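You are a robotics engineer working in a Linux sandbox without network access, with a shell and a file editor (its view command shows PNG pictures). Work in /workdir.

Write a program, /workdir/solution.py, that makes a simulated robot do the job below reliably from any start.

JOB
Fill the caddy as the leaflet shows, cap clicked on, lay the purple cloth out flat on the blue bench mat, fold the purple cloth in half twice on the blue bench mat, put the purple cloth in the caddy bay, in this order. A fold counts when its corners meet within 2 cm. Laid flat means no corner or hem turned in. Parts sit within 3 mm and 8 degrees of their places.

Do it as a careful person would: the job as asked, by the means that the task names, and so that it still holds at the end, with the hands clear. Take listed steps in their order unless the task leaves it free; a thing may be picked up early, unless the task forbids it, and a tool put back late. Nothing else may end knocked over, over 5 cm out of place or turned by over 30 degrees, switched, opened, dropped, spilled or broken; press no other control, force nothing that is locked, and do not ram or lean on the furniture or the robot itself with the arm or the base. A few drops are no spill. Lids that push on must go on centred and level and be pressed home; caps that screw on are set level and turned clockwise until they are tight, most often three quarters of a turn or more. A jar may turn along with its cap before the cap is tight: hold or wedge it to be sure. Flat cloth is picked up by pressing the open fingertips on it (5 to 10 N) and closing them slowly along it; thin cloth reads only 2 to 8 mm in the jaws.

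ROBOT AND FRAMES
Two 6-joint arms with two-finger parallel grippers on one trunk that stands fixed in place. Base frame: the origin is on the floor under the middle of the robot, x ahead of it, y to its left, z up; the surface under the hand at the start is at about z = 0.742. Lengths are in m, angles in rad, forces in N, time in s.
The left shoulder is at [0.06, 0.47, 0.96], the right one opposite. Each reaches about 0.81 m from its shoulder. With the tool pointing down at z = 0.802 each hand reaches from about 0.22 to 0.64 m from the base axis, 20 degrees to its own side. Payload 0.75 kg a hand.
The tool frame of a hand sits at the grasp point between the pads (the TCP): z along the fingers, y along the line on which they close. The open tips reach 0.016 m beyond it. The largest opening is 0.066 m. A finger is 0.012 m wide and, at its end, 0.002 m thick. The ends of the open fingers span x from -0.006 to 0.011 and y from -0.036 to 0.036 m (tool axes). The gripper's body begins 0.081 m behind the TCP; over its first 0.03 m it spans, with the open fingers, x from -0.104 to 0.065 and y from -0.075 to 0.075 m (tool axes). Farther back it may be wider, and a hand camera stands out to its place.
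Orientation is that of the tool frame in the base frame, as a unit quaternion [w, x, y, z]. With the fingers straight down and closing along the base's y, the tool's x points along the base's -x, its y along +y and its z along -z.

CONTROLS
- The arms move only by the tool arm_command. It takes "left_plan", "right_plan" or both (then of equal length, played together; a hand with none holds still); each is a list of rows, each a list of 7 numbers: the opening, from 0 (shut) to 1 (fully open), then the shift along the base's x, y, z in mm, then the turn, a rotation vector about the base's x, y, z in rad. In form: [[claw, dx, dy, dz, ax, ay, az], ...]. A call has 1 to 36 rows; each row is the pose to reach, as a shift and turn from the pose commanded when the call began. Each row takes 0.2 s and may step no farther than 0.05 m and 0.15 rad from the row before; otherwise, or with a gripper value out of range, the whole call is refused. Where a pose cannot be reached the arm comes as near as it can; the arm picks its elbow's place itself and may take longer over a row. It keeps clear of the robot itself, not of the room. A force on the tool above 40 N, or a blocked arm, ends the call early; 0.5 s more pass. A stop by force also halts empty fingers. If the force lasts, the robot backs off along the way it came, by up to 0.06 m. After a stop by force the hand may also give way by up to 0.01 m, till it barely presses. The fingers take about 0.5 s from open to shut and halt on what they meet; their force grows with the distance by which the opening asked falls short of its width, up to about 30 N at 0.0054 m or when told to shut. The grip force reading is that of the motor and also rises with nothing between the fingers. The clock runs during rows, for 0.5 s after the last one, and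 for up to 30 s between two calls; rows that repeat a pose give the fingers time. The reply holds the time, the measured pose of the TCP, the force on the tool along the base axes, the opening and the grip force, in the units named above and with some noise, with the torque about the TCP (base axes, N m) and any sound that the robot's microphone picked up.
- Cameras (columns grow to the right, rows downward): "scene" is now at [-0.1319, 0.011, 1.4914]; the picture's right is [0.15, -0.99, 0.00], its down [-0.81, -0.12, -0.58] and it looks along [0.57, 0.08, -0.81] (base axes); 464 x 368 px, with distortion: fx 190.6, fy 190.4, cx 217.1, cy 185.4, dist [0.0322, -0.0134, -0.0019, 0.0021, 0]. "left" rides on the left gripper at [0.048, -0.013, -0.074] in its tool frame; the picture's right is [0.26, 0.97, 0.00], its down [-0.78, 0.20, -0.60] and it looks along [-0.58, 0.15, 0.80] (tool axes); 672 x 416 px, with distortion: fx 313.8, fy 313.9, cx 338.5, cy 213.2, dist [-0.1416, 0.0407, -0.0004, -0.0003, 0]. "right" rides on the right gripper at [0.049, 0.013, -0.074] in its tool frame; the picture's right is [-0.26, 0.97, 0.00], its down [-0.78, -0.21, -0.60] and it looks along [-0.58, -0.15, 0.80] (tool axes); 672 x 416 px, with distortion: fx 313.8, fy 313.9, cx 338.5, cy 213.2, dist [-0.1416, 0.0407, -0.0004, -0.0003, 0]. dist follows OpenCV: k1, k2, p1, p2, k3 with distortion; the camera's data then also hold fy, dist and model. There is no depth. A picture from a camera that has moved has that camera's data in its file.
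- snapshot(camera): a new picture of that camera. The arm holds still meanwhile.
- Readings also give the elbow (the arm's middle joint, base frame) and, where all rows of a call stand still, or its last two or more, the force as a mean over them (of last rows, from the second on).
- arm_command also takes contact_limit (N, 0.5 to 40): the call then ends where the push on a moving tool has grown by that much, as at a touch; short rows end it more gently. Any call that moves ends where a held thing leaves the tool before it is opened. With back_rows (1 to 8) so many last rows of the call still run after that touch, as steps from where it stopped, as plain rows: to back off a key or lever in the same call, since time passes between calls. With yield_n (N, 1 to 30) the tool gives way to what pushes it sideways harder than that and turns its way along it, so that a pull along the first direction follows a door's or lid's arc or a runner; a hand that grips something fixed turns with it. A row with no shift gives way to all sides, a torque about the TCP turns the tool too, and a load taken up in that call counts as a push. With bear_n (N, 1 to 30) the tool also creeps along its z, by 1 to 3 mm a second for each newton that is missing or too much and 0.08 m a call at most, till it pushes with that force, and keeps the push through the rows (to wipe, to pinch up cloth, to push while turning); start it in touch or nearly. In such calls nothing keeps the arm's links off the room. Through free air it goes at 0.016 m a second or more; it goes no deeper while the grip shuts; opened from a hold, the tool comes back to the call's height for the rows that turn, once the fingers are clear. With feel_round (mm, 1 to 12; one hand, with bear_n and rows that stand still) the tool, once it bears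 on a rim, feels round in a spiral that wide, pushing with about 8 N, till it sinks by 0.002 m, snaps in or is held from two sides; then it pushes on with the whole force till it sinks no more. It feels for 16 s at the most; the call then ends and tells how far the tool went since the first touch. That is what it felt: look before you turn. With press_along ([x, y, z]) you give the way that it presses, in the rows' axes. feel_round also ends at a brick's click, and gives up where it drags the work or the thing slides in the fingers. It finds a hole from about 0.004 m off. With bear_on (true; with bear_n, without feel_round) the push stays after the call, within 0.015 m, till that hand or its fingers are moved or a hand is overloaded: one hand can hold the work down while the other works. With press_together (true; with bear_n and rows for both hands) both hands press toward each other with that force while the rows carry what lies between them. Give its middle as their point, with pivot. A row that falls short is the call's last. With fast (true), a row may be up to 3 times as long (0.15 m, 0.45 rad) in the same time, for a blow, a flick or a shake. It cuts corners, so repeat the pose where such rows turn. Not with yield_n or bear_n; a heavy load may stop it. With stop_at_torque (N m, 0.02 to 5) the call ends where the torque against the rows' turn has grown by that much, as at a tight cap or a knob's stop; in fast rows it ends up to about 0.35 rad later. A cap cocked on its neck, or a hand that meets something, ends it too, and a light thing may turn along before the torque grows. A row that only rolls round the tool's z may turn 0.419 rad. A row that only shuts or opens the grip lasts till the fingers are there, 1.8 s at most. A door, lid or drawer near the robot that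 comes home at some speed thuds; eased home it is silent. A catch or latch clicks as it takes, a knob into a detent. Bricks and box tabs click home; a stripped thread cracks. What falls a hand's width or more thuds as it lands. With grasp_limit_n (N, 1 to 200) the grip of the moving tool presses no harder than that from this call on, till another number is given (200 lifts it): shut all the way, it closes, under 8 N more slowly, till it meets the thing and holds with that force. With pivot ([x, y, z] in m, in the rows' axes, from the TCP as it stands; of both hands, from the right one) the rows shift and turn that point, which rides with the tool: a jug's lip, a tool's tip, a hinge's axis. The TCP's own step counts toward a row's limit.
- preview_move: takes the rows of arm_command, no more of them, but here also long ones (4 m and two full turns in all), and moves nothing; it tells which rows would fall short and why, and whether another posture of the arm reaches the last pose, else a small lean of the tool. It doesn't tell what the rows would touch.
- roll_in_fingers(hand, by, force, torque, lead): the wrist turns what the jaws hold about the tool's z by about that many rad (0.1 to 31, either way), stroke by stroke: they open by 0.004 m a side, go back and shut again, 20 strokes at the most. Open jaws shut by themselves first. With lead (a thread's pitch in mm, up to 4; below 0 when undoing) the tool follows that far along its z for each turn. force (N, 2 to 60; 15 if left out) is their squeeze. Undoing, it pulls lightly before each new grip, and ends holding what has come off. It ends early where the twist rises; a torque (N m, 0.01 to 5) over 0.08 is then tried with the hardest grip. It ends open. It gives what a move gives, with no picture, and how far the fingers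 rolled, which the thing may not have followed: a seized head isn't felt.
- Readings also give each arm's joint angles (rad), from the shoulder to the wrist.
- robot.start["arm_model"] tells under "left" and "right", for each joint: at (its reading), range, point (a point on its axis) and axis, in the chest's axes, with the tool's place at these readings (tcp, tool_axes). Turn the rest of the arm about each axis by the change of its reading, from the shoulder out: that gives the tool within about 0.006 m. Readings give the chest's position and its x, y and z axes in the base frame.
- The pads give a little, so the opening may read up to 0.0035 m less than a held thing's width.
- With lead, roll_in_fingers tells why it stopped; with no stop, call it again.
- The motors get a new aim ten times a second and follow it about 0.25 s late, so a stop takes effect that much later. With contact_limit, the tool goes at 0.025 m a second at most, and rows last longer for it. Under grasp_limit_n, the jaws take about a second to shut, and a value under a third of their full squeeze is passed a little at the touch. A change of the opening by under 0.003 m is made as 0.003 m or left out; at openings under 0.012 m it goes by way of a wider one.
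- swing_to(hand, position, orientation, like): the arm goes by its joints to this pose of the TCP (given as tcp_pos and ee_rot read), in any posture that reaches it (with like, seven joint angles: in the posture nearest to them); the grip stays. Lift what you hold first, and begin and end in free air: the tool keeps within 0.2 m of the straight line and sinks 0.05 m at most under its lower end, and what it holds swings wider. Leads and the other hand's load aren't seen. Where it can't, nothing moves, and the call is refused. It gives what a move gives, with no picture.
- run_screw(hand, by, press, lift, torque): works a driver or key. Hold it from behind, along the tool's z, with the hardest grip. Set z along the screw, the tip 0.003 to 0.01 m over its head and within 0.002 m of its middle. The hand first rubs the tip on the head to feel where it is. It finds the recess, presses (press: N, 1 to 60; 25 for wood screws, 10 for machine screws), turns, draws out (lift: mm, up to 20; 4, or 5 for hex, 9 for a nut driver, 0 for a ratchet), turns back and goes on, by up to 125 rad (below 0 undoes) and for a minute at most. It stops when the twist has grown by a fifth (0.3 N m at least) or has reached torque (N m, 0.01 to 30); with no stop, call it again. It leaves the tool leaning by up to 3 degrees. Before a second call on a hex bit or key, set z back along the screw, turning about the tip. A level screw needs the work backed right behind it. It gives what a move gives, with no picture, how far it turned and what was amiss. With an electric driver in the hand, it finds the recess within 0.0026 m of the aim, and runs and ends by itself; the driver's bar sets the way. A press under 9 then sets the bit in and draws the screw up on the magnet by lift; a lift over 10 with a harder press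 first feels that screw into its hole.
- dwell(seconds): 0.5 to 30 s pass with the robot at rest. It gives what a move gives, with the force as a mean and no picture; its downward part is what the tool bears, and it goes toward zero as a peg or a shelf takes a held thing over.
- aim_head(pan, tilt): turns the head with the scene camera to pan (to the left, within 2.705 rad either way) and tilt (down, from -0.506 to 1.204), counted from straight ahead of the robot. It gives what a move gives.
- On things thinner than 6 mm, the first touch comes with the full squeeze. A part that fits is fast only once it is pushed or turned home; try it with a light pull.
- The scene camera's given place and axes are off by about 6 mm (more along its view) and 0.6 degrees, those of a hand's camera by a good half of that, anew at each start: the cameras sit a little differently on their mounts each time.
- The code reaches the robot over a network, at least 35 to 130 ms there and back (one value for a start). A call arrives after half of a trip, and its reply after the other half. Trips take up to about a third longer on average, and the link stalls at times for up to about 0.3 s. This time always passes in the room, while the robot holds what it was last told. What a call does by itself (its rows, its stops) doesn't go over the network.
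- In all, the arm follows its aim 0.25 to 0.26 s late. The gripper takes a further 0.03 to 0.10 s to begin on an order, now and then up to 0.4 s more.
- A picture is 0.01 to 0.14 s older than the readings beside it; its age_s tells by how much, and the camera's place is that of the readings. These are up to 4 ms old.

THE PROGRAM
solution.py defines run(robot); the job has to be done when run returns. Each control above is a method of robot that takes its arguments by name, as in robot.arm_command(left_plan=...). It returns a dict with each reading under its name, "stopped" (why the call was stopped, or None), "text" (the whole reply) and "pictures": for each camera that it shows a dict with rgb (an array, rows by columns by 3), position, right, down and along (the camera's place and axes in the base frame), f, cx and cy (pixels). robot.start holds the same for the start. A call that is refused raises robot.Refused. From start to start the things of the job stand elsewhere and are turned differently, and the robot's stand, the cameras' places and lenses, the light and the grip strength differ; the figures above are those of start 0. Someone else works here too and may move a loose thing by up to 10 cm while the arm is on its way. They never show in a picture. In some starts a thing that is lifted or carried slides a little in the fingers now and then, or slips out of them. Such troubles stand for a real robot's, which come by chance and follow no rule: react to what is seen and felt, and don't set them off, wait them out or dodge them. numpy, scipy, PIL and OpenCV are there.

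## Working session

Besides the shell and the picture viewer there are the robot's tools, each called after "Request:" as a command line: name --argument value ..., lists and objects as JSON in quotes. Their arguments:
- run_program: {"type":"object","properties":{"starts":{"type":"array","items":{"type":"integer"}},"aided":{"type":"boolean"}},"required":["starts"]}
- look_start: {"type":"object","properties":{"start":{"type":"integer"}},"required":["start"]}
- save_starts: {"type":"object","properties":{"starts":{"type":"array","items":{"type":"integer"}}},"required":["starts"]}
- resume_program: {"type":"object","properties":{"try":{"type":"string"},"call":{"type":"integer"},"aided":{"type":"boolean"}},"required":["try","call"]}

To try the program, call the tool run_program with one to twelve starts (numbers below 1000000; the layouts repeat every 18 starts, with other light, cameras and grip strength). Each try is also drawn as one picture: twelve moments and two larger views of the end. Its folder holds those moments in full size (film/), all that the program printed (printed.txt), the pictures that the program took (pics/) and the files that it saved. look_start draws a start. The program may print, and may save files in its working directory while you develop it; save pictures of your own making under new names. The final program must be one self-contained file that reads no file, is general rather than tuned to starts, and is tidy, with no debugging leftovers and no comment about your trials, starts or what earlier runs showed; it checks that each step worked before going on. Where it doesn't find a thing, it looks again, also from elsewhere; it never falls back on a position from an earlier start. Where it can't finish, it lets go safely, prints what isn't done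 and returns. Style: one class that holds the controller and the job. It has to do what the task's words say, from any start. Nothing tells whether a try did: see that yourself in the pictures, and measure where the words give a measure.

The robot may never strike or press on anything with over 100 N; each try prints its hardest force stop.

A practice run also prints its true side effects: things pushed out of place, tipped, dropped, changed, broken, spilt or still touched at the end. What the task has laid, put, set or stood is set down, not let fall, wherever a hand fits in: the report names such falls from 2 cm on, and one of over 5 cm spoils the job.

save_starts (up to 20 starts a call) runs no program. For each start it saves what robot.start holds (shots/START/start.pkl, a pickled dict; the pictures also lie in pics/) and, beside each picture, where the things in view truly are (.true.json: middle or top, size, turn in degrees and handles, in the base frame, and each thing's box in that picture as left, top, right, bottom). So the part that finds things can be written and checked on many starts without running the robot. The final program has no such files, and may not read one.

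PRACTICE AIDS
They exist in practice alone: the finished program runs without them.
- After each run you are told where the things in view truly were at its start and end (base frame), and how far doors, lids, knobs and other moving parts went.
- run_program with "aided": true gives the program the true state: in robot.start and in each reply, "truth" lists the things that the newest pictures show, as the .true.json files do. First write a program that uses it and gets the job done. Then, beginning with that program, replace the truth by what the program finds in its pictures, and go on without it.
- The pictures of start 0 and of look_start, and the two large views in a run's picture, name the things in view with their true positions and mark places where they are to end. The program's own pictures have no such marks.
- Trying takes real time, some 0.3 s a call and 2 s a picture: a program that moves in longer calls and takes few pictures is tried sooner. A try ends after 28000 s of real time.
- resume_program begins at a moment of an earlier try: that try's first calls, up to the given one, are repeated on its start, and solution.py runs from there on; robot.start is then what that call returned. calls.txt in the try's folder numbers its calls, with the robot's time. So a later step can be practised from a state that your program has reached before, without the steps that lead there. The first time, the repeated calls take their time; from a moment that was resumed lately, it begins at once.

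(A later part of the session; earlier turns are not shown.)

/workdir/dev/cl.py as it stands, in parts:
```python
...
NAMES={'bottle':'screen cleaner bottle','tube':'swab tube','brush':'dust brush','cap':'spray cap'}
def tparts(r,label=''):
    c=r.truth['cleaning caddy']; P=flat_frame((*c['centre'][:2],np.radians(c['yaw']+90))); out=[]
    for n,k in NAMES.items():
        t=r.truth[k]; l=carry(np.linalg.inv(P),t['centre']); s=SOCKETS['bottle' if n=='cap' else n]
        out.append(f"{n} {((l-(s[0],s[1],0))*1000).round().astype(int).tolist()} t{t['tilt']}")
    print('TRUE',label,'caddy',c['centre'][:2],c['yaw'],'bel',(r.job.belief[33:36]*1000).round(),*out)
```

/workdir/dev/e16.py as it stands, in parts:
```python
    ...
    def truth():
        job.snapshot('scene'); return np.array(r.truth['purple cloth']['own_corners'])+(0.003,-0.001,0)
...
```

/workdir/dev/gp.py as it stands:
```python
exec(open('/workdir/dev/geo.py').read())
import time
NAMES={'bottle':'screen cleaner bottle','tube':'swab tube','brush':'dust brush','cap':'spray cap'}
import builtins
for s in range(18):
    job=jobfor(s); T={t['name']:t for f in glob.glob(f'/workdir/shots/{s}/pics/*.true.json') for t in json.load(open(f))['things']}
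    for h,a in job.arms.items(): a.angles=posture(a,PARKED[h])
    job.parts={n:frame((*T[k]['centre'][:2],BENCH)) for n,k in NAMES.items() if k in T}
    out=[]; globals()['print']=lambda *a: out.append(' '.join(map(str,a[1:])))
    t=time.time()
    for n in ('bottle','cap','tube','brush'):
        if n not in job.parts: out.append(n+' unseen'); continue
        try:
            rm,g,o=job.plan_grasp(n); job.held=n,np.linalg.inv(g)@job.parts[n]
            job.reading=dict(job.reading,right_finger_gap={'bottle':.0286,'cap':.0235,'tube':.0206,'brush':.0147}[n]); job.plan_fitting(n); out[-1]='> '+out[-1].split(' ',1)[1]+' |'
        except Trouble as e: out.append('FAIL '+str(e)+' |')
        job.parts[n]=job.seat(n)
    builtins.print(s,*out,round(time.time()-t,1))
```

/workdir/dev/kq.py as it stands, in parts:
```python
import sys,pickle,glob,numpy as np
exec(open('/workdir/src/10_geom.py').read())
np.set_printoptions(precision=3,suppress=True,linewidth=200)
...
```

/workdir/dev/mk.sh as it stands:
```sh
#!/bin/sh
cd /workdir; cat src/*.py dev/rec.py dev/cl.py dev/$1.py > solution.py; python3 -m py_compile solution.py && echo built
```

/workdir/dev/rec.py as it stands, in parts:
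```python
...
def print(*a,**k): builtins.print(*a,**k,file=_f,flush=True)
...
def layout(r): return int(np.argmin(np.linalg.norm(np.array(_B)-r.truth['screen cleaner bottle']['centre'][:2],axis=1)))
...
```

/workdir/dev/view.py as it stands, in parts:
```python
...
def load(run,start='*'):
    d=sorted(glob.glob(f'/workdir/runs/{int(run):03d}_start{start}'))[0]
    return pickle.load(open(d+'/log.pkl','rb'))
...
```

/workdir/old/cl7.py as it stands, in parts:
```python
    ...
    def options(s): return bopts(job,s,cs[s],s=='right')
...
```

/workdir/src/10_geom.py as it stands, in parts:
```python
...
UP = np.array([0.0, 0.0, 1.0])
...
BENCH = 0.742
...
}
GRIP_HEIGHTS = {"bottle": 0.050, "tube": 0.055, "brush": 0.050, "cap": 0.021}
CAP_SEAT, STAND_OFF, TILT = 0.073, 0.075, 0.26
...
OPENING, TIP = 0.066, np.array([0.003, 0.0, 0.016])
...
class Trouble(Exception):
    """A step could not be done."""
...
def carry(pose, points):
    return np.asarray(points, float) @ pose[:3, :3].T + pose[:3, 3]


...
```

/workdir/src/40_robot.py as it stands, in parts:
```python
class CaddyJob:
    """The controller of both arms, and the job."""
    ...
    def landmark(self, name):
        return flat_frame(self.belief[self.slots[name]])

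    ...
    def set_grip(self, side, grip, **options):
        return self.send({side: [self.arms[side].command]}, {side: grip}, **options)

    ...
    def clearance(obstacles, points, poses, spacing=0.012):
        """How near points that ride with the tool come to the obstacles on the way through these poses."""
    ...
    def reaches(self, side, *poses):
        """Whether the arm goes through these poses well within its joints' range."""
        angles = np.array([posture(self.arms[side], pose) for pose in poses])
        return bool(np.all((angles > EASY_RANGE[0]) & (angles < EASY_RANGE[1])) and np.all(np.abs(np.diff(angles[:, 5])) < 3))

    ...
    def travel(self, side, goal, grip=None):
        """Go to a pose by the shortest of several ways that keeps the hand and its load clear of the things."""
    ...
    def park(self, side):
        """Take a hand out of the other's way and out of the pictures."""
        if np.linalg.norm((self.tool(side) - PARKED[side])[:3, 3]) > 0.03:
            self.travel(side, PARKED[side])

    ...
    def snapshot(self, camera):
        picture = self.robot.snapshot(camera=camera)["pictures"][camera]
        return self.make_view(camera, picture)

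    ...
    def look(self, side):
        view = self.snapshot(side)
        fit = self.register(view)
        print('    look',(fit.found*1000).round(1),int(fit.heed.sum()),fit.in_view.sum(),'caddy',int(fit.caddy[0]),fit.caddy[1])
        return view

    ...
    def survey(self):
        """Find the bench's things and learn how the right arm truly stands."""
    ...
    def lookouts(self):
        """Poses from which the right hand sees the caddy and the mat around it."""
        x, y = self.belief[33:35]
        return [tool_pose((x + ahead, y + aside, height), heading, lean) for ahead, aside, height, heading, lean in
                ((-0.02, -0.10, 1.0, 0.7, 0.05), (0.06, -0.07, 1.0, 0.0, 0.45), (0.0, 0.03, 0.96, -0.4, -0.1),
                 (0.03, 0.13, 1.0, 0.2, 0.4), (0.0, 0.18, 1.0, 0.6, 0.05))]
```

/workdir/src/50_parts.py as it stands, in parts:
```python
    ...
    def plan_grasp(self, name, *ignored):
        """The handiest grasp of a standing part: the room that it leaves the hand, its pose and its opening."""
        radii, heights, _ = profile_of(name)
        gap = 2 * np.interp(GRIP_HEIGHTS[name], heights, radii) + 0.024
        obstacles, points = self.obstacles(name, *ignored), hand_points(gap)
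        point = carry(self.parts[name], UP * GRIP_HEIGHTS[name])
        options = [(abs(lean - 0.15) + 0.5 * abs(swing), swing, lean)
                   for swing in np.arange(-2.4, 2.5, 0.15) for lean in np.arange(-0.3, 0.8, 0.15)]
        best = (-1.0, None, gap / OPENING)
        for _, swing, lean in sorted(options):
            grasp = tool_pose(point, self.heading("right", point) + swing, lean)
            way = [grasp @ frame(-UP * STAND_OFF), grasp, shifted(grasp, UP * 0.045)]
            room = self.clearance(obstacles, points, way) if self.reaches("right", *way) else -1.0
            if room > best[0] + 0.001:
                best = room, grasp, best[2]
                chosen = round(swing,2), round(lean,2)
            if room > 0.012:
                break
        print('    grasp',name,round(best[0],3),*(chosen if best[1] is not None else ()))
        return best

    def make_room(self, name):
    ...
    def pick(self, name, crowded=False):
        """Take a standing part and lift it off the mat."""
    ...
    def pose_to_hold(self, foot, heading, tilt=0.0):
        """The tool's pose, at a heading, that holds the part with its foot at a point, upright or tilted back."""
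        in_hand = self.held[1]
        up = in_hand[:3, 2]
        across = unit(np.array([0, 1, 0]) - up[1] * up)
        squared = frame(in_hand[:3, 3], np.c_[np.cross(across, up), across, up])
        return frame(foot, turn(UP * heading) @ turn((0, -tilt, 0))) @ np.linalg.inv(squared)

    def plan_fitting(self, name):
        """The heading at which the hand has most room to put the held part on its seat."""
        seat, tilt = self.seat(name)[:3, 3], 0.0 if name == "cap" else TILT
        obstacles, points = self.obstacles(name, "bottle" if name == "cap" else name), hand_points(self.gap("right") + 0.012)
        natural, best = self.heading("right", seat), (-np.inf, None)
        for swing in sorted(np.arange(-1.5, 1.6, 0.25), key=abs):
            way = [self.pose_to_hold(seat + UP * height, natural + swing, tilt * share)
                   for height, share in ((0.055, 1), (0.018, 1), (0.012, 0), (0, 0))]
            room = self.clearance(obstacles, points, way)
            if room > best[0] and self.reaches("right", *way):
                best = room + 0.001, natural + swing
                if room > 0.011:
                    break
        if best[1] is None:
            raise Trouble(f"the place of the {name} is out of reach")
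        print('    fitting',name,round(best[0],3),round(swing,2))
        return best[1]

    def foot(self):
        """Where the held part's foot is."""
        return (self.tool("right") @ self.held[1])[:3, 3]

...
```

```bash
cd /workdir; python3 - <<'E'
p='src/50_parts.py'; s=open(p).read()
s=s.replace('''        best = (-1.0, None, gap / OPENING)
        for _, swing, lean in sorted(options):
''','''        best = (-2.0, -1.0, None)
        for effort, swing, lean in sorted(options):
            if best[0] > 0.014 - 0.003 * effort:
                break
''')
s=s.replace('''            if room > best[0] + 0.001:
                best = room, grasp, best[2]
                chosen = round(swing,2), round(lean,2)
            if room > 0.012:
                break
        print('    grasp',name,round(best[0],3),*(chosen if best[1] is not None else ()))
        return best
''','''            if min(room, 0.014) - 0.003 * effort > best[0]:
                best = min(room, 0.014) - 0.003 * effort, room, grasp
                chosen = round(swing,2), round(lean,2)
        print('    grasp',name,round(best[1],3),*chosen)
        return *best[1:], gap / OPENING
''')
a=s.index("        natural, best = self.heading(\"right\", seat)"); b=s.index('    def foot(self)')
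s=s[:a]+'''        options = []
        for swing in np.arange(-1.5, 1.6, 0.25):
            heading = self.heading("right", seat) + swing
            way = [self.pose_to_hold(seat + UP * height, heading, tilt * share)
                   for height, share in ((0.055, 1), (0.018, 1), (0.012, 0), (0, 0))]
            if self.reaches("right", *way):
                options.append((min(self.clearance(obstacles, points, way), 0.014) - 0.003 * abs(swing), heading))
        if not options:
            raise Trouble(f"the place of the {name} is out of reach")
        print('    fitting',name,round(max(options)[0],3),round(max(options)[1]-self.heading("right", seat),2))
        return max(options)[1]

'''+s[b:]
open(p,'w').write(s)
p='src/10_geom.py'; s=open(p).read()
s=s.replace('{"bottle": 0.050, "tube": 0.055, "brush": 0.050, "cap": 0.021}','{"bottle": 0.053, "tube": 0.057, "brush": 0.053, "cap": 0.021}')
open(p,'w').write(s)
p='dev/cl.py'; s=open(p).read()
s=s.replace("        t=r.truth[k]; l=","        if k not in r.truth: continue\n        t=r.truth[k]; l=")
open(p,'w').write(s)
E
python3 dev/gp.py | sed 's/bottle/B/;s/brush/R/;s/tube/T/;s/0\.0\([0-9][0-9]\) /\1 /g' | sed -n '1p;3p;8p;11p;17p'; sh dev/mk.sh e5
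cat > dev/ps.sh <<'E'
#!/bin/sh
# ps.sh RUN : parts summary
for f in /workdir/runs/$(printf %03d $1)_start*/log.txt; do echo "$(basename $(dirname $f)) fit=$(grep -c '    fitting' $f) grasps=$(grep -c '    grasp' $f) find=$(grep -c '    find' $f) pressed=$(grep pressed $f | awk '{print $2}' | tr '\n' ,) slides=$(grep '    held' $f | tr -d '[]' | awk '{if ($5<-4||$5>4||$3>4||$3<-4) printf "%s:%s/%s ",$2,$3,$5}') lowsup=$(grep '    held' $f | tr -d '[]' | awk '{if ($6<0.22) printf "%s:%s ",$2,$6}') $(grep -c 'left the tool' $f) $(grep Trouble: $f | tail -1)"; grep 'TRUE end' $f | cut -c10-; done
E
```

```text
0 B 0.03 -0.0 0.45 > 09 -0.25 | cap 15 -0.9 0.45 > 14 0.0 | T 17 -0.0 0.15 > 12 0.5 | R 0.03 -0.0 0.15 > 11 0.0 | 1.3
2 B 14 0.6 0.3 > 09 -0.5 | cap 14 0.15 0.15 > 14 0.0 | T 21 -0.0 0.15 > 12 0.5 | R 0.03 -0.0 0.15 > 0.01 -0.25 | 1.1
7 B 0.03 -0.0 0.15 > 11 0.0 | cap 13 -2.25 0.0 > 14 0.0 | T 0.03 -0.0 0.15 > 12 0.5 | R 0.03 -0.0 0.15 > 0.01 -0.25 | 3.9
10 B 0.03 -0.0 0.45 > 09 0.25 | cap 01 0.15 0.45 > 14 0.0 | T 0.03 -0.0 0.3 > 13 0.25 | R 19 0.15 0.15 > 11 0.0 | 1.4
16 B 0.03 -0.0 0.15 > 11 0.0 | cap 09 2.1 -0.3 > 11 1.0 | T 0.01 -0.0 0.6 > 12 0.5 | R 26 -0.0 0.15 > 11 0.0 | 2.6
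built
```

Request:
run_program --starts '[13,6,16,110,113,116,117,120]' --aided true

```text
start 13: the program ran to its end; ended at 331 s after 151 calls; force stops 0; side effects: none; picture: runs/090_start13/film.png
truly, at the start (base frame, m): screen cleaner bottle middle [0.531, -0.405, 0.791], turned -111.0 degrees; swab tube middle [0.381, -0.279, 0.784], turned 59.0 degrees; dust brush middle [0.522, -0.5, 0.793], turned -109.0 degrees; purple cloth middle [0.331, 0.155, 0.757], its own corners [[0.37, 0.212, 0.742], [0.291, 0.171, 0.741], [0.262, 0.057, 0.749], [0.446, 0.16, 0.741]], 26% lying open; blue bench mat top [0.455, -0.25, 0.742], turned -90.0 degrees; caddy bay top [0.301, -0.435, 0.746], turned -90.0 degrees; back cover middle [0.385, -0.855, 0.748], turned -95.0 degrees; leaflet middle [0.637, -0.143, 0.875], turned -96.0 degrees; phone frame middle [0.385, -0.955, 0.745], turned -86.0 degrees; slim battery middle [0.53, -0.765, 0.756], turned -90.0 degrees; main board middle [0.53, -0.855, 0.756], turned -90.0 degrees; board rest middle [0.53, -0.855, 0.747], turned -90.0 degrees
truly, at the end (base frame, m): screen cleaner bottle middle [0.432, -0.377, 0.795], turned -134.0 degrees; swab tube middle [0.431, -0.437, 0.788], turned 77.0 degrees; dust brush middle [0.575, -0.503, 0.751], turned -94.0 degrees; spray cap middle [0.432, -0.377, 0.834], turned -125.0 degrees; purple cloth middle [0.331, 0.155, 0.757], its own corners [[0.37, 0.212, 0.742], [0.291, 0.171, 0.741], [0.262, 0.057, 0.749], [0.446, 0.16, 0.741]], 26% lying open; blue bench mat top [0.455, -0.25, 0.742], turned -90.0 degrees; caddy bay top [0.297, -0.437, 0.746], turned -90.0 degrees; cleaning caddy middle [0.331, -0.437, 0.757], turned -90.0 degrees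; red scrap tray middle [0.38, 0.47, 0.754], turned -90.0 degrees; slim battery middle [0.53, -0.765, 0.756], turned -90.0 degrees; leaflet middle [0.637, -0.143, 0.875], turned -96.0 degrees; main board middle [0.53, -0.855, 0.756], turned -90.0 degrees; back cover middle [0.385, -0.855, 0.748], turned -95.0 degrees; board rest middle [0.53, -0.855, 0.747], turned -90.0 degrees
<run_path>.Trouble: the brush does not go into its place

start 6: the program ran to its end; ended at 177 s after 102 calls; force stops 0; side effects: none; picture: runs/090_start6/film.png
truly, at the start (base frame, m): screen cleaner bottle middle [0.472, -0.297, 0.791], turned 28.0 degrees; swab tube middle [0.611, -0.378, 0.784], turned 118.0 degrees; dust brush middle [0.638, -0.473, 0.793], turned -91.0 degrees; spray cap middle [0.565, -0.447, 0.756], turned -152.0 degrees; purple cloth middle [0.426, 0.267, 0.757], its own corners [[0.435, 0.346, 0.747], [0.392, 0.273, 0.741], [0.416, 0.135, 0.741], [0.525, 0.319, 0.741]], 27% lying open; blue bench mat top [0.455, -0.25, 0.742], turned -90.0 degrees; caddy bay top [0.301, -0.435, 0.746], turned -90.0 degrees; cleaning caddy middle [0.335, -0.435, 0.757], turned -90.0 degrees; leaflet middle [0.649, -0.087, 0.875], turned -100.0 degrees
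truly, at the end (base frame, m): screen cleaner bottle middle [0.429, -0.376, 0.795], turned 6.0 degrees; swab tube middle [0.429, -0.435, 0.788], turned 158.0 degrees; dust brush middle [0.429, -0.495, 0.797], turned -80.0 degrees; spray cap middle [0.429, -0.376, 0.834], turned -150.0 degrees; purple cloth middle [0.426, 0.267, 0.757], its own corners [[0.435, 0.346, 0.747], [0.392, 0.273, 0.741], [0.416, 0.135, 0.741], [0.525, 0.319, 0.741]], 27% lying open; blue bench mat top [0.455, -0.25, 0.742], turned -90.0 degrees; caddy bay top [0.294, -0.437, 0.746], turned -90.0 degrees; cleaning caddy middle [0.328, -0.436, 0.757], turned -90.0 degrees; red scrap tray middle [0.38, 0.47, 0.754], turned -90.0 degrees; grey bumper middle [0.314, 0.695, 0.771], turned -90.0 degrees; phone bezel middle [0.38, 0.695, 0.77], turned -90.0 degrees; cracked display middle [0.38, 0.695, 0.768], turned -90.0 degrees; rugged phone body middle [0.38, 0.695, 0.763], turned -90.0 degrees; orange bumper middle [0.446, 0.695, 0.771], turned -90.0 degrees; slim battery middle [0.53, -0.765, 0.756], turned -90.0 degrees; back cover middle [0.385, -0.855, 0.748], turned -95.0 degrees

start 16: the program ran to its end; ended at 204 s after 123 calls; force stops 0; side effects: none; picture: runs/090_start16/film.png
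truly, at the start (base frame, m): screen cleaner bottle middle [0.549, -0.109, 0.791], turned -117.0 degrees; swab tube middle [0.661, -0.3, 0.784], turned -77.0 degrees; dust brush middle [0.616, -0.318, 0.793], turned -96.0 degrees; spray cap middle [0.627, -0.242, 0.756], turned -105.0 degrees; purple cloth middle [0.49, 0.391, 0.756], its own corners [[0.51, 0.469, 0.746], [0.453, 0.399, 0.741], [0.454, 0.267, 0.747], [0.608, 0.421, 0.741]], 28% lying open; blue bench mat top [0.555, -0.1, 0.742], turned -90.0 degrees; caddy bay top [0.401, -0.285, 0.746], turned -90.0 degrees; back cover middle [0.485, -0.705, 0.748], turned -95.0 degrees; phone frame middle [0.485, -0.805, 0.745], turned -86.0 degrees; main board middle [0.63, -0.705, 0.756], turned -90.0 degrees; leaflet middle [0.744, 0.037, 0.875], turned -103.0 degrees; charging board middle [0.63, -0.795, 0.756], turned -90.0 degrees; board rest middle [0.63, -0.705, 0.747], turned -90.0 degrees; slim battery middle [0.63, -0.615, 0.756], turned -90.0 degrees
truly, at the end (base frame, m): screen cleaner bottle middle [0.531, -0.227, 0.795], turned -127.0 degrees; swab tube middle [0.53, -0.287, 0.788], turned -57.0 degrees; dust brush middle [0.529, -0.348, 0.797], turned -95.0 degrees; spray cap middle [0.531, -0.227, 0.834], turned -163.0 degrees; purple cloth middle [0.49, 0.391, 0.756], its own corners [[0.51, 0.469, 0.746], [0.453, 0.399, 0.741], [0.454, 0.267, 0.747], [0.608, 0.421, 0.741]], 28% lying open; blue bench mat top [0.555, -0.1, 0.742], turned -90.0 degrees; caddy bay top [0.395, -0.286, 0.746], turned -91.0 degrees; cleaning caddy middle [0.429, -0.287, 0.757], turned -91.0 degrees; red scrap tray middle [0.48, 0.62, 0.754], turned -90.0 degrees; slim battery middle [0.63, -0.615, 0.756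], turned -90.0 degrees; back cover middle [0.485, -0.705, 0.748], turned -95.0 degrees

start 110: the program ran to its end; ended at 163 s after 99 calls; force stops 0; side effects: none; picture: runs/090_start110/film.png
truly, at the start (base frame, m): screen cleaner bottle middle [0.666, -0.368, 0.791], turned 75.0 degrees; swab tube middle [0.611, -0.436, 0.784], turned -158.0 degrees; dust brush middle [0.513, -0.465, 0.793], turned -114.0 degrees; spray cap middle [0.558, -0.4, 0.756], turned -14.0 degrees; purple cloth middle [0.383, 0.35, 0.755], its own corners [[0.433, 0.406, 0.746], [0.349, 0.379, 0.741], [0.28, 0.267, 0.741], [0.486, 0.322, 0.741]], 26% lying open; blue bench mat top [0.455, -0.15, 0.742], turned -90.0 degrees; caddy bay top [0.301, -0.335, 0.746], turned -90.0 degrees; cleaning caddy middle [0.335, -0.335, 0.757], turned -90.0 degrees; leaflet middle [0.657, -0.084, 0.875], turned -105.0 degrees; slim battery middle [0.53, -0.665, 0.756], turned -90.0 degrees
truly, at the end (base frame, m): screen cleaner bottle middle [0.426, -0.279, 0.795], turned 27.0 degrees; swab tube middle [0.427, -0.339, 0.788], turned -127.0 degrees; dust brush middle [0.428, -0.398, 0.797], turned -118.0 degrees; spray cap middle [0.426, -0.279, 0.834], turned -4.0 degrees; purple cloth middle [0.383, 0.35, 0.755], its own corners [[0.433, 0.406, 0.746], [0.349, 0.379, 0.741], [0.28, 0.267, 0.741], [0.486, 0.322, 0.741]], 26% lying open; blue bench mat top [0.455, -0.15, 0.742], turned -90.0 degrees; caddy bay top [0.293, -0.339, 0.746], turned -90.0 degrees; cleaning caddy middle [0.327, -0.339, 0.757], turned -90.0 degrees; red scrap tray middle [0.38, 0.57, 0.754], turned -90.0 degrees; slim battery middle [0.53, -0.665, 0.756], turned -90.0 degrees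; back cover middle [0.385, -0.755, 0.748], turned -95.0 degrees; grey bumper middle [0.314, 0.795, 0.771], turned -90.0 degrees; phone bezel middle [0.38, 0.795, 0.77], turned -90.0 degrees; cracked display middle [0.38, 0.795, 0.768], turned -90.0 degrees; rugged phone body middle [0.38, 0.795, 0.763], turned -90.0 degrees

start 113: the program ran to its end; ended at 88 s after 42 calls; force stops 0; side effects: none; picture: runs/090_start113/film.png
truly, at the start (base frame, m): screen cleaner bottle middle [0.647, -0.424, 0.791], turned -117.0 degrees; swab tube middle [0.618, -0.549, 0.784], turned -84.0 degrees; dust brush middle [0.651, -0.476, 0.793], turned -113.0 degrees; spray cap middle [0.559, -0.263, 0.756], turned 166.0 degrees; purple cloth middle [0.451, 0.186, 0.754], its own corners [[0.46, 0.247, 0.744], [0.408, 0.181, 0.741], [0.442, 0.055, 0.743], [0.541, 0.257, 0.741]], 29% lying open; blue bench mat top [0.555, -0.25, 0.742], turned -90.0 degrees; caddy bay top [0.401, -0.435, 0.746], turned -90.0 degrees; cleaning caddy middle [0.435, -0.435, 0.757], turned -90.0 degrees
truly, at the end (base frame, m): screen cleaner bottle middle [0.536, -0.374, 0.795], turned -59.0 degrees; swab tube middle [0.618, -0.549, 0.784], turned -84.0 degrees; dust brush middle [0.651, -0.476, 0.793], turned -113.0 degrees; spray cap middle [0.43, -0.281, 0.755], turned -35.0 degrees; purple cloth middle [0.451, 0.186, 0.754], its own corners [[0.46, 0.247, 0.744], [0.408, 0.181, 0.741], [0.442, 0.055, 0.743], [0.541, 0.257, 0.741]], 29% lying open; blue bench mat top [0.555, -0.25, 0.742], turned -90.0 degrees; caddy bay top [0.401, -0.435, 0.746], turned -90.0 degrees; cleaning caddy middle [0.435, -0.435, 0.757], turned -90.0 degrees; leaflet middle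 [0.792, -0.29, 0.875], turned -91.0 degrees; red scrap tray middle [0.48, 0.47, 0.754], turned -90.0 degrees; grey bumper middle [0.414, 0.695, 0.771], turned -90.0 degrees; phone bezel middle [0.48, 0.695, 0.77], turned -90.0 degrees; cracked display middle [0.48, 0.695, 0.768], turned -90.0 degrees; rugged phone body middle [0.48, 0.695, 0.763], turned -90.0 degrees; orange bumper middle [0.546, 0.695, 0.771], turned -90.0 degrees
<run_path>.Trouble: the right arm was stopped on its way

start 116: the program ran to its end; ended at 168 s after 103 calls; force stops 0; side effects: none; picture: runs/090_start116/film.png
truly, at the start (base frame, m): screen cleaner bottle middle [0.514, -0.4, 0.791], turned 173.0 degrees; swab tube middle [0.541, -0.299, 0.784], turned -7.0 degrees; dust brush middle [0.579, -0.499, 0.793], turned -111.0 degrees; spray cap middle [0.544, -0.203, 0.756], turned -149.0 degrees; purple cloth middle [0.407, 0.27, 0.757], its own corners [[0.433, 0.34, 0.744], [0.38, 0.269, 0.741], [0.334, 0.165, 0.741], [0.518, 0.299, 0.741]], 29% lying open; blue bench mat top [0.455, -0.2, 0.742], turned -90.0 degrees; caddy bay top [0.301, -0.385, 0.746], turned -90.0 degrees; cleaning caddy middle [0.335, -0.385, 0.757], turned -90.0 degrees; leaflet middle [0.678, -0.149, 0.875], turned -90.0 degrees
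truly, at the end (base frame, m): screen cleaner bottle middle [0.431, -0.324, 0.795], turned -177.0 degrees; swab tube middle [0.43, -0.384, 0.788], turned 29.0 degrees; dust brush middle [0.431, -0.444, 0.797], turned -118.0 degrees; spray cap middle [0.431, -0.324, 0.834], turned -175.0 degrees; purple cloth middle [0.407, 0.27, 0.757], its own corners [[0.433, 0.34, 0.744], [0.38, 0.269, 0.741], [0.334, 0.165, 0.741], [0.518, 0.299, 0.741]], 29% lying open; blue bench mat top [0.455, -0.2, 0.742], turned -90.0 degrees; caddy bay top [0.296, -0.384, 0.746], turned -90.0 degrees; cleaning caddy middle [0.33, -0.384, 0.757], turned -90.0 degrees; red scrap tray middle [0.38, 0.52, 0.754], turned -90.0 degrees; grey bumper middle [0.314, 0.745, 0.771], turned -90.0 degrees; phone bezel middle [0.38, 0.745, 0.77], turned -90.0 degrees; cracked display middle [0.38, 0.745, 0.768], turned -90.0 degrees; slim battery middle [0.53, -0.715, 0.756], turned -90.0 degrees; rugged phone body middle [0.38, 0.745, 0.763], turned -90.0 degrees; back cover middle [0.385, -0.805, 0.748], turned -95.0 degrees; orange bumper middle [0.446, 0.745, 0.771], turned -90.0 degrees

start 117: the program ran to its end; ended at 158 s after 97 calls; force stops 0; side effects: none; picture: runs/090_start117/film.png
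truly, at the start (base frame, m): screen cleaner bottle middle [0.522, -0.335, 0.791], turned -36.0 degrees; swab tube middle [0.415, -0.062, 0.784], turned 108.0 degrees; dust brush middle [0.638, -0.372, 0.793], turned -108.0 degrees; spray cap middle [0.471, -0.143, 0.756], turned 44.0 degrees; purple cloth middle [0.378, 0.302, 0.758], its own corners [[0.41, 0.368, 0.745], [0.345, 0.301, 0.741], [0.339, 0.184, 0.743], [0.489, 0.315, 0.741]], 26% lying open; blue bench mat top [0.455, -0.15, 0.742], turned -90.0 degrees; caddy bay top [0.301, -0.335, 0.746], turned -90.0 degrees; cleaning caddy middle [0.335, -0.335, 0.757], turned -90.0 degrees; leaflet middle [0.72, -0.133, 0.875], turned -91.0 degrees
truly, at the end (base frame, m): screen cleaner bottle middle [0.432, -0.28, 0.795], turned -25.0 degrees; swab tube middle [0.432, -0.34, 0.788], turned 108.0 degrees; dust brush middle [0.432, -0.399, 0.797], turned 169.0 degrees; spray cap middle [0.432, -0.28, 0.834], turned 33.0 degrees; purple cloth middle [0.378, 0.302, 0.758], its own corners [[0.41, 0.368, 0.745], [0.345, 0.301, 0.741], [0.339, 0.184, 0.743], [0.489, 0.315, 0.741]], 26% lying open; blue bench mat top [0.455, -0.15, 0.742], turned -90.0 degrees; caddy bay top [0.298, -0.338, 0.746], turned -91.0 degrees; cleaning caddy middle [0.332, -0.338, 0.757], turned -91.0 degrees; red scrap tray middle [0.38, 0.57, 0.754], turned -90.0 degrees; slim battery middle [0.53, -0.665, 0.756], turned -90.0 degrees; back cover middle [0.385, -0.755, 0.748], turned -95.0 degrees; grey bumper middle [0.314, 0.795, 0.771], turned -90.0 degrees; phone bezel middle [0.38, 0.795, 0.77], turned -90.0 degrees; cracked display middle [0.38, 0.795, 0.768], turned -90.0 degrees; rugged phone body middle [0.38, 0.795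, 0.763], turned -90.0 degrees; orange bumper middle [0.446, 0.795, 0.771], turned -90.0 degrees

start 120: the program ran to its end; ended at 146 s after 96 calls; force stops 0; side effects: none; picture: runs/090_start120/film.png
truly, at the start (base frame, m): screen cleaner bottle middle [0.5, -0.089, 0.791], turned 172.0 degrees; swab tube middle [0.445, -0.139, 0.784], turned -153.0 degrees; dust brush middle [0.618, -0.312, 0.793], turned -84.0 degrees; spray cap middle [0.559, -0.374, 0.756], turned 31.0 degrees; purple cloth middle [0.424, 0.384, 0.756], its own corners [[0.418, 0.46, 0.741], [0.382, 0.39, 0.741], [0.396, 0.269, 0.759], [0.527, 0.431, 0.741]], 27% lying open; blue bench mat top [0.455, -0.1, 0.742], turned -90.0 degrees; caddy bay top [0.301, -0.285, 0.746], turned -90.0 degrees; cleaning caddy middle [0.335, -0.285, 0.757], turned -90.0 degrees
truly, at the end (base frame, m): screen cleaner bottle middle [0.434, -0.226, 0.795], turned 163.0 degrees; swab tube middle [0.433, -0.286, 0.788], turned -153.0 degrees; dust brush middle [0.434, -0.346, 0.797], turned -87.0 degrees; spray cap middle [0.434, -0.226, 0.834], turned 52.0 degrees; purple cloth middle [0.424, 0.384, 0.756], its own corners [[0.418, 0.46, 0.741], [0.382, 0.39, 0.741], [0.396, 0.269, 0.759], [0.527, 0.431, 0.741]], 27% lying open; blue bench mat top [0.455, -0.1, 0.742], turned -90.0 degrees; caddy bay top [0.3, -0.286, 0.746], turned -90.0 degrees; cleaning caddy middle [0.334, -0.286, 0.757], turned -90.0 degrees; red scrap tray middle [0.38, 0.62, 0.754], turned -90.0 degrees; slim battery middle [0.53, -0.615, 0.756], turned -90.0 degrees; back cover middle [0.385, -0.705, 0.748], turned -95.0 degrees
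```

```bash
cd /workdir; sh dev/ps.sh 90
```

```text
090_start110 fit=4 grasps=4 find=4 pressed=12, slides= lowsup= 0 
caddy [0.327, -0.339] -90.0 bel [ 322. -338.    1.] bottle [-1, 0, 53] t0 tube [0, 0, 46] t0 brush [1, 1, 55] t0 cap [-1, 0, 92] t0
090_start113 fit=2 grasps=2 find=4 pressed= slides= lowsup=bottle:0.19 bottle:0.2 bottle:0.17 bottle:0.15  1 <run_path>.Trouble: the right arm was stopped on its way
090_start116 fit=4 grasps=4 find=4 pressed=12, slides= lowsup=bottle:0.2  0 
caddy [0.33, -0.384] -90.0 bel [ 336. -387.   -7.] bottle [1, 0, 53] t0 tube [0, 0, 46] t0 brush [1, 0, 55] t0 cap [1, 0, 92] t0
090_start117 fit=4 grasps=4 find=4 pressed=12, slides= lowsup= 0 
caddy [0.332, -0.338] -91.0 bel [ 325. -337.   -4.] bottle [-1, 0, 53] t0 tube [0, 0, 46] t0 brush [1, 1, 55] t0 cap [-1, 0, 92] t0
090_start120 fit=4 grasps=4 find=4 pressed=12, slides= lowsup= 0 
caddy [0.334, -0.286] -90.0 bel [ 332. -289.   -4.] bottle [0, 0, 53] t0 tube [-1, 0, 46] t0 brush [0, 0, 55] t0 cap [0, 0, 92] t0
090_start13 fit=8 grasps=4 find=4 pressed=12, slides=bottle:-11.5/1.1 bottle:10.8/2. brush:-29./-25.4 brush:7.1/6.4 brush:-20.8/-26.3 brush:29.9/-12.9 brush:-0.8/-22.4 brush:19.4/0.9 brush:39.2/3.2 brush:-14.1/5.3 brush:-44.6/-8.5 brush:-16.3/12.3 brush:-21.8/10.6 brush:43.9/-16.9 brush:-0.3/-5.1 brush:-64.2/39.6 brush:87.7/-3.2  lowsup=bottle:0.19 bottle:0.21 bottle:0.17 bottle:0.14 bottle:0.18 bottle:0.2 bottle:0.2 bottle:0.17 brush:0.04 brush:0.09 brush:0.06 brush:0.05 brush:0.08 brush:0.08 brush:0.08 brush:0.06 brush:0.1 brush:0.06 brush:0.07 brush:0.09 brush:0.03 brush:0.1 brush:0.15 brush:0.09  1 <run_path>.Trouble: the brush does not go into its place
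090_start16 fit=4 grasps=11 find=6 pressed=12, slides= lowsup= 0 
caddy [0.429, -0.287] -91.0 bel [ 432. -282.   -4.] bottle [1, 2, 53] t0 tube [1, 2, 46] t0 brush [1, 1, 55] t0 cap [1, 2, 92] t0
090_start6 fit=4 grasps=4 find=4 pressed=12, slides= lowsup=bottle:0.14 bottle:0.15  0 
caddy [0.328, -0.436] -90.0 bel [ 332. -442.   -1.] bottle [1, 0, 53] t0 tube [1, 1, 46] t0 brush [1, 1, 55] t0 cap [1, 0, 92] t0
```

```bash
cd /workdir; cat > dev/tp.py <<'E'
import pickle,sys,numpy as np
log=pickle.load(open(f'/workdir/runs/{sys.argv[1]}/log.pkl','rb')); a,b=map(int,sys.argv[3:5])
for k,(n,kw,r) in list(enumerate(log))[a:b]:
    t=[t for t in r.get('truth') or [] if sys.argv[2] in t['name']]
    if 'right_tcp_pos' in r: print(k,r['clock'],len(kw.get('right_plan',[])),r['right_tcp_pos'],r['right_finger_gap'],r['right_finger_force'],*((t[0]['centre'],t[0]['yaw'],t[0]['tilt']) if t else ()),' '.join(l for l in r['text'].split('\n') if 'heard' in l or 'stopped' in l)[:130])
E
python3 dev/tp.py 090_start113 cap 34 45; grep -n "left the tool" runs/090_start13/log.txt | cut -c1-30; python3 dev/tp.py 090_start13 brush 82 92; python3 dev/tp.py 090_start13 bottle 16 24;  grep "held bottle" runs/090_start6/log.txt runs/090_start13/log.txt | cut -d: -f2 | head -9
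```

```text
35 79.0 8 [0.5508, -0.2624, 0.8389] 0.0488 0.1 [0.559, -0.263, 0.756] 166.0 0 
37 81.7 8 [0.5547, -0.2633, 0.7637] 0.0488 0.1 [0.559, -0.263, 0.756] 166.0 0 
39 83.2 3 [0.5595, -0.2611, 0.764] 0.0488 0.1 [0.559, -0.263, 0.756] 166.0 0 
40 84.2 1 [0.5596, -0.261, 0.764] 0.024 24.8 [0.559, -0.264, 0.757] 165.0 1 
41 86.0 6 [0.5601, -0.2605, 0.807] 0.024 24.4 [0.56, -0.264, 0.799] 165.0 1 
42 88.3 10 [0.5577, -0.323, 0.8911] 0.0 18.0 [0.431, -0.281, 0.755] -35.0 90 heard: thud stopped in row 6 (right hand): the held thing left the tool; the commanded pose is now the measured one
194:  #92 t=181.6 arm_command 
82 167.8 4 [0.4289, -0.4399, 0.8048] 0.0206 27.2 [0.522, -0.5, 0.793] -109.0 0 
84 169.8 1 [0.4266, -0.4399, 0.8015] 0.0365 0.0 [0.522, -0.5, 0.793] -109.0 0 
85 171.7 6 [0.4257, -0.4403, 0.8707] 0.0365 0.1 [0.522, -0.5, 0.793] -109.0 0 
87 175.4 12 [0.5112, -0.4992, 0.8651] 0.0396 0.0 [0.522, -0.5, 0.793] -109.0 0 
89 178.1 8 [0.5201, -0.4993, 0.797] 0.0396 0.0 [0.522, -0.5, 0.793] -109.0 0 
91 179.9 1 [0.524, -0.4997, 0.7973] 0.0146 26.9 [0.524, -0.499, 0.794] -108.0 1 
17 36.0 1 [0.5304, -0.4066, 0.7972] 0.0286 27.3 [0.531, -0.406, 0.791] -111.0 0 
18 37.8 6 [0.5304, -0.4065, 0.8415] 0.0286 26.9 [0.531, -0.406, 0.835] -111.0 0 
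19 40.9 11 [0.4232, -0.3767, 0.8641] 0.0286 26.5 [0.426, -0.377, 0.858] -119.0 16 
21 46.0 5 [0.419, -0.3745, 0.8402] 0.0286 27.2 [0.422, -0.375, 0.834] -119.0 14 
23 51.0 4 [0.4215, -0.3754, 0.8312] 0.0286 26.6 [0.424, -0.375, 0.825] -119.0 14 
    held bottle [ 0.  -1.1  0.5] 0.22 147 [32, 32, 24, 12, 10, 6] 42
    held bottle [-0.1 -0.2 -0.1] 0.22 147 [32, 31, 32, 14, 8, 8] 42
    held bottle [-0.9  0.2  0.1] 0.14 146 [20, 20, 21, 9, 7, 2] 42
    held bottle [-0.5 -0.  -0.5] 0.15 147 [22, 21, 21, 7, 8, 5] 42
    held bottle [ 0.2 -0.8  0. ] 0.19 149 [27, 28, 28, 14, 6, 7] 42
    held bottle [ 0.2 -0.2  0.1] 0.21 149 [30, 31, 31, 12, 11, 7] 42
    held bottle [-0.8  0.2 -0.1] 0.17 149 [25, 27, 26, 11, 12, 9] 42
    held bottle [-11.5   0.7   1.1] 0.14 168 [14, 14, 18, 8, 10, 5] 42
    held bottle [10.8 -0.6  2. ] 0.18 154 [9, 9, 15, 11, 10, 7] 42
```

```bash
cd /workdir; grep -n "held bottle" -B3 runs/090_start13/log.txt | grep snapshot | cut -d' ' -f3 | tr '\n' ' '; python3 dev/pv.py 090_start13 22,31 200; cat > dev/e53.py <<'E'
def drop(job,n,spot,tilt):
    job.pick(n); h=job.heading('right',spot)
    job.travel('right',job.pose_to_hold(np.array([*spot,BENCH+0.075]),h,tilt)); job.held=None; del job.parts[n]; job.set_grip('right',0.9)
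def main(r):
    job=CaddyJob(r); r.job=job
    job.survey(); C=job.landmark('caddy'); k=layout(r)%2
    spots=[carry(C,p)[:2] for p in ((-0.02,0.04,0),(0.05,0.2,0),(0.0,-0.05,0),(0.02,0.27,0))]
    for n,s in zip(('cap','brush','tube','bottle') if k else ('bottle','cap','brush','tube'),spots): drop(job,n,s,0.7)
    for p in job.lookouts(): job.travel('right',p,grip=1.0); job.look('right')
    job.park('right'); job.snapshot('scene'); print([(t['centre'],t['yaw'],t['tilt']) for n,t in r.truth.items() if n in NAMES.values()])
E
sh dev/mk.sh e53
```

```text
#20 #22 #28 #30 #33 #35 #41 #43     held bottle [ 0.2 -0.2  0.1] 0.21 149 [30, 31, 31, 12, 11, 7] 42
builtTraceback (most recent call last):
  File "/workdir/dev/pv.py", line 7, in <module>
    p=dict(log[k][2]['pictures']['right']); p['rgb']=cv2.imdecode(np.frombuffer(p['rgb'],np.uint8),1)[...,::-1]
           ~~~~~~~~~~~~~~~~~~~~~^^^^^^^^^
KeyError: 'right'
```

View /workdir/pics/a.png

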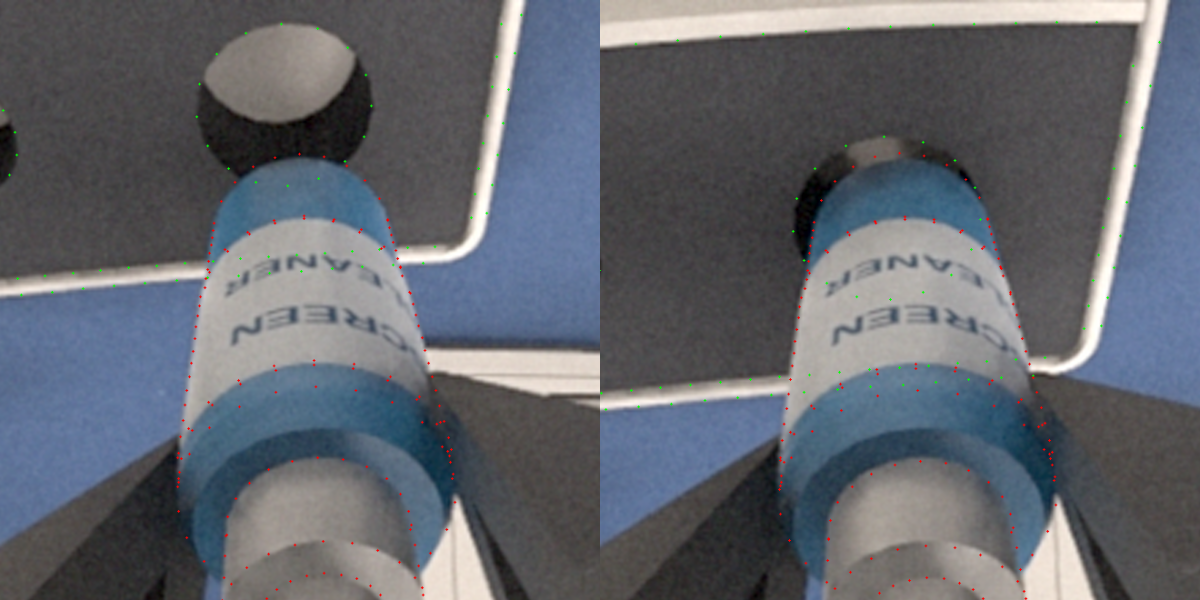

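Request:
run_program --starts '[117,120]' --aided true

```text
start 117: the program ran to its end; ended at 175 s after 71 calls; force stops 0; side effects: none; picture: runs/091_start117/film.png
truly, at the start (base frame, m): screen cleaner bottle middle [0.522, -0.335, 0.791], turned -36.0 degrees; swab tube middle [0.415, -0.062, 0.784], turned 108.0 degrees; dust brush middle [0.638, -0.372, 0.793], turned -108.0 degrees; spray cap middle [0.471, -0.143, 0.756], turned 44.0 degrees; purple cloth middle [0.378, 0.302, 0.758], its own corners [[0.41, 0.368, 0.745], [0.345, 0.301, 0.741], [0.339, 0.184, 0.743], [0.489, 0.315, 0.741]], 26% lying open; blue bench mat top [0.455, -0.15, 0.742], turned -90.0 degrees; caddy bay top [0.301, -0.335, 0.746], turned -90.0 degrees; cleaning caddy middle [0.335, -0.335, 0.757], turned -90.0 degrees; leaflet middle [0.72, -0.133, 0.875], turned -91.0 degrees
truly, at the end (base frame, m): screen cleaner bottle middle [0.301, -0.146, 0.757], turned -34.0 degrees; swab tube middle [0.311, -0.398, 0.758], turned 104.0 degrees; dust brush middle [0.323, 0.184, 0.75], turned -106.0 degrees; spray cap middle [0.291, -0.3, 0.759], turned 128.0 degrees; purple cloth middle [0.378, 0.302, 0.758], its own corners [[0.41, 0.368, 0.745], [0.345, 0.301, 0.741], [0.337, 0.185, 0.743], [0.489, 0.315, 0.741]], 25% lying open; blue bench mat top [0.455, -0.15, 0.742], turned -90.0 degrees; caddy bay top [0.301, -0.335, 0.746], turned -90.0 degrees; cleaning caddy middle [0.335, -0.335, 0.757], turned -90.0 degrees; red scrap tray middle [0.38, 0.57, 0.754], turned -90.0 degrees; back cover middle [0.385, -0.755, 0.748], turned -95.0 degrees; slim battery middle [0.53, -0.665, 0.756], turned -90.0 degrees; grey bumper middle [0.314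, 0.795, 0.771], turned -90.0 degrees; main board middle [0.53, -0.755, 0.756], turned -90.0 degrees; phone bezel middle [0.38, 0.795, 0.77], turned -90.0 degrees; cracked display middle [0.38, 0.795, 0.768], turned -90.0 degrees; board rest middle [0.53, -0.755, 0.747], turned -90.0 degrees

start 120: the program ran to its end; ended at 170 s after 64 calls; force stops 0; side effects: none; picture: runs/091_start120/film.png
truly, at the start (base frame, m): screen cleaner bottle middle [0.5, -0.089, 0.791], turned 172.0 degrees; swab tube middle [0.445, -0.139, 0.784], turned -153.0 degrees; dust brush middle [0.618, -0.312, 0.793], turned -84.0 degrees; spray cap middle [0.559, -0.374, 0.756], turned 31.0 degrees; purple cloth middle [0.424, 0.384, 0.756], its own corners [[0.418, 0.46, 0.741], [0.382, 0.39, 0.741], [0.396, 0.269, 0.759], [0.527, 0.431, 0.741]], 27% lying open; blue bench mat top [0.455, -0.1, 0.742], turned -90.0 degrees; caddy bay top [0.301, -0.285, 0.746], turned -90.0 degrees; cleaning caddy middle [0.335, -0.285, 0.757], turned -90.0 degrees
truly, at the end (base frame, m): screen cleaner bottle middle [0.378, -0.331, 0.761], turned -7.0 degrees; swab tube middle [0.276, -0.143, 0.754], turned 151.0 degrees; dust brush middle [0.329, -0.37, 0.765], turned 96.0 degrees; spray cap middle [0.354, -0.133, 0.756], turned -154.0 degrees; purple cloth middle [0.424, 0.384, 0.756], its own corners [[0.418, 0.46, 0.741], [0.382, 0.39, 0.741], [0.396, 0.269, 0.759], [0.527, 0.431, 0.741]], 27% lying open; blue bench mat top [0.455, -0.1, 0.742], turned -90.0 degrees; caddy bay top [0.301, -0.285, 0.746], turned -90.0 degrees; cleaning caddy middle [0.335, -0.285, 0.757], turned -90.0 degrees; red scrap tray middle [0.38, 0.62, 0.754], turned -90.0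 degrees; back cover middle [0.385, -0.705, 0.748], turned -95.0 degrees; slim battery middle [0.53, -0.615, 0.756], turned -90.0 degrees; main board middle [0.53, -0.705, 0.756], turned -90.0 degrees; board rest middle [0.53, -0.705, 0.747], turned -90.0 degrees; phone frame middle [0.385, -0.805, 0.745], turned -86.0 degrees
```

```bash
cd /workdir; tail -qn1 runs/091_start1{17,20}/log.txt; python3 - <<'E'
import cv2,glob,numpy as np
rows=[]
for s in (117,120):
    f=sorted(glob.glob(f'/workdir/runs/091_start{s}/pics/*right.png'))[-5:]
    rows.append(np.hstack([cv2.imread(f[k]) for k in (2,4)]))
cv2.imwrite('/workdir/pics/a.png',np.vstack(rows))
E
```

```text
[([0.301, -0.146, 0.757], -34.0, 90), ([0.311, -0.398, 0.758], 104.0, 89), ([0.323, 0.184, 0.75], -106.0, 90), ([0.291, -0.3, 0.759], 128.0, 90)]
[([0.378, -0.331, 0.761], -7.0, 90), ([0.276, -0.143, 0.754], 151.0, 89), ([0.329, -0.37, 0.765], 96.0, 103), ([0.354, -0.133, 0.756], -154.0, 180)]
```

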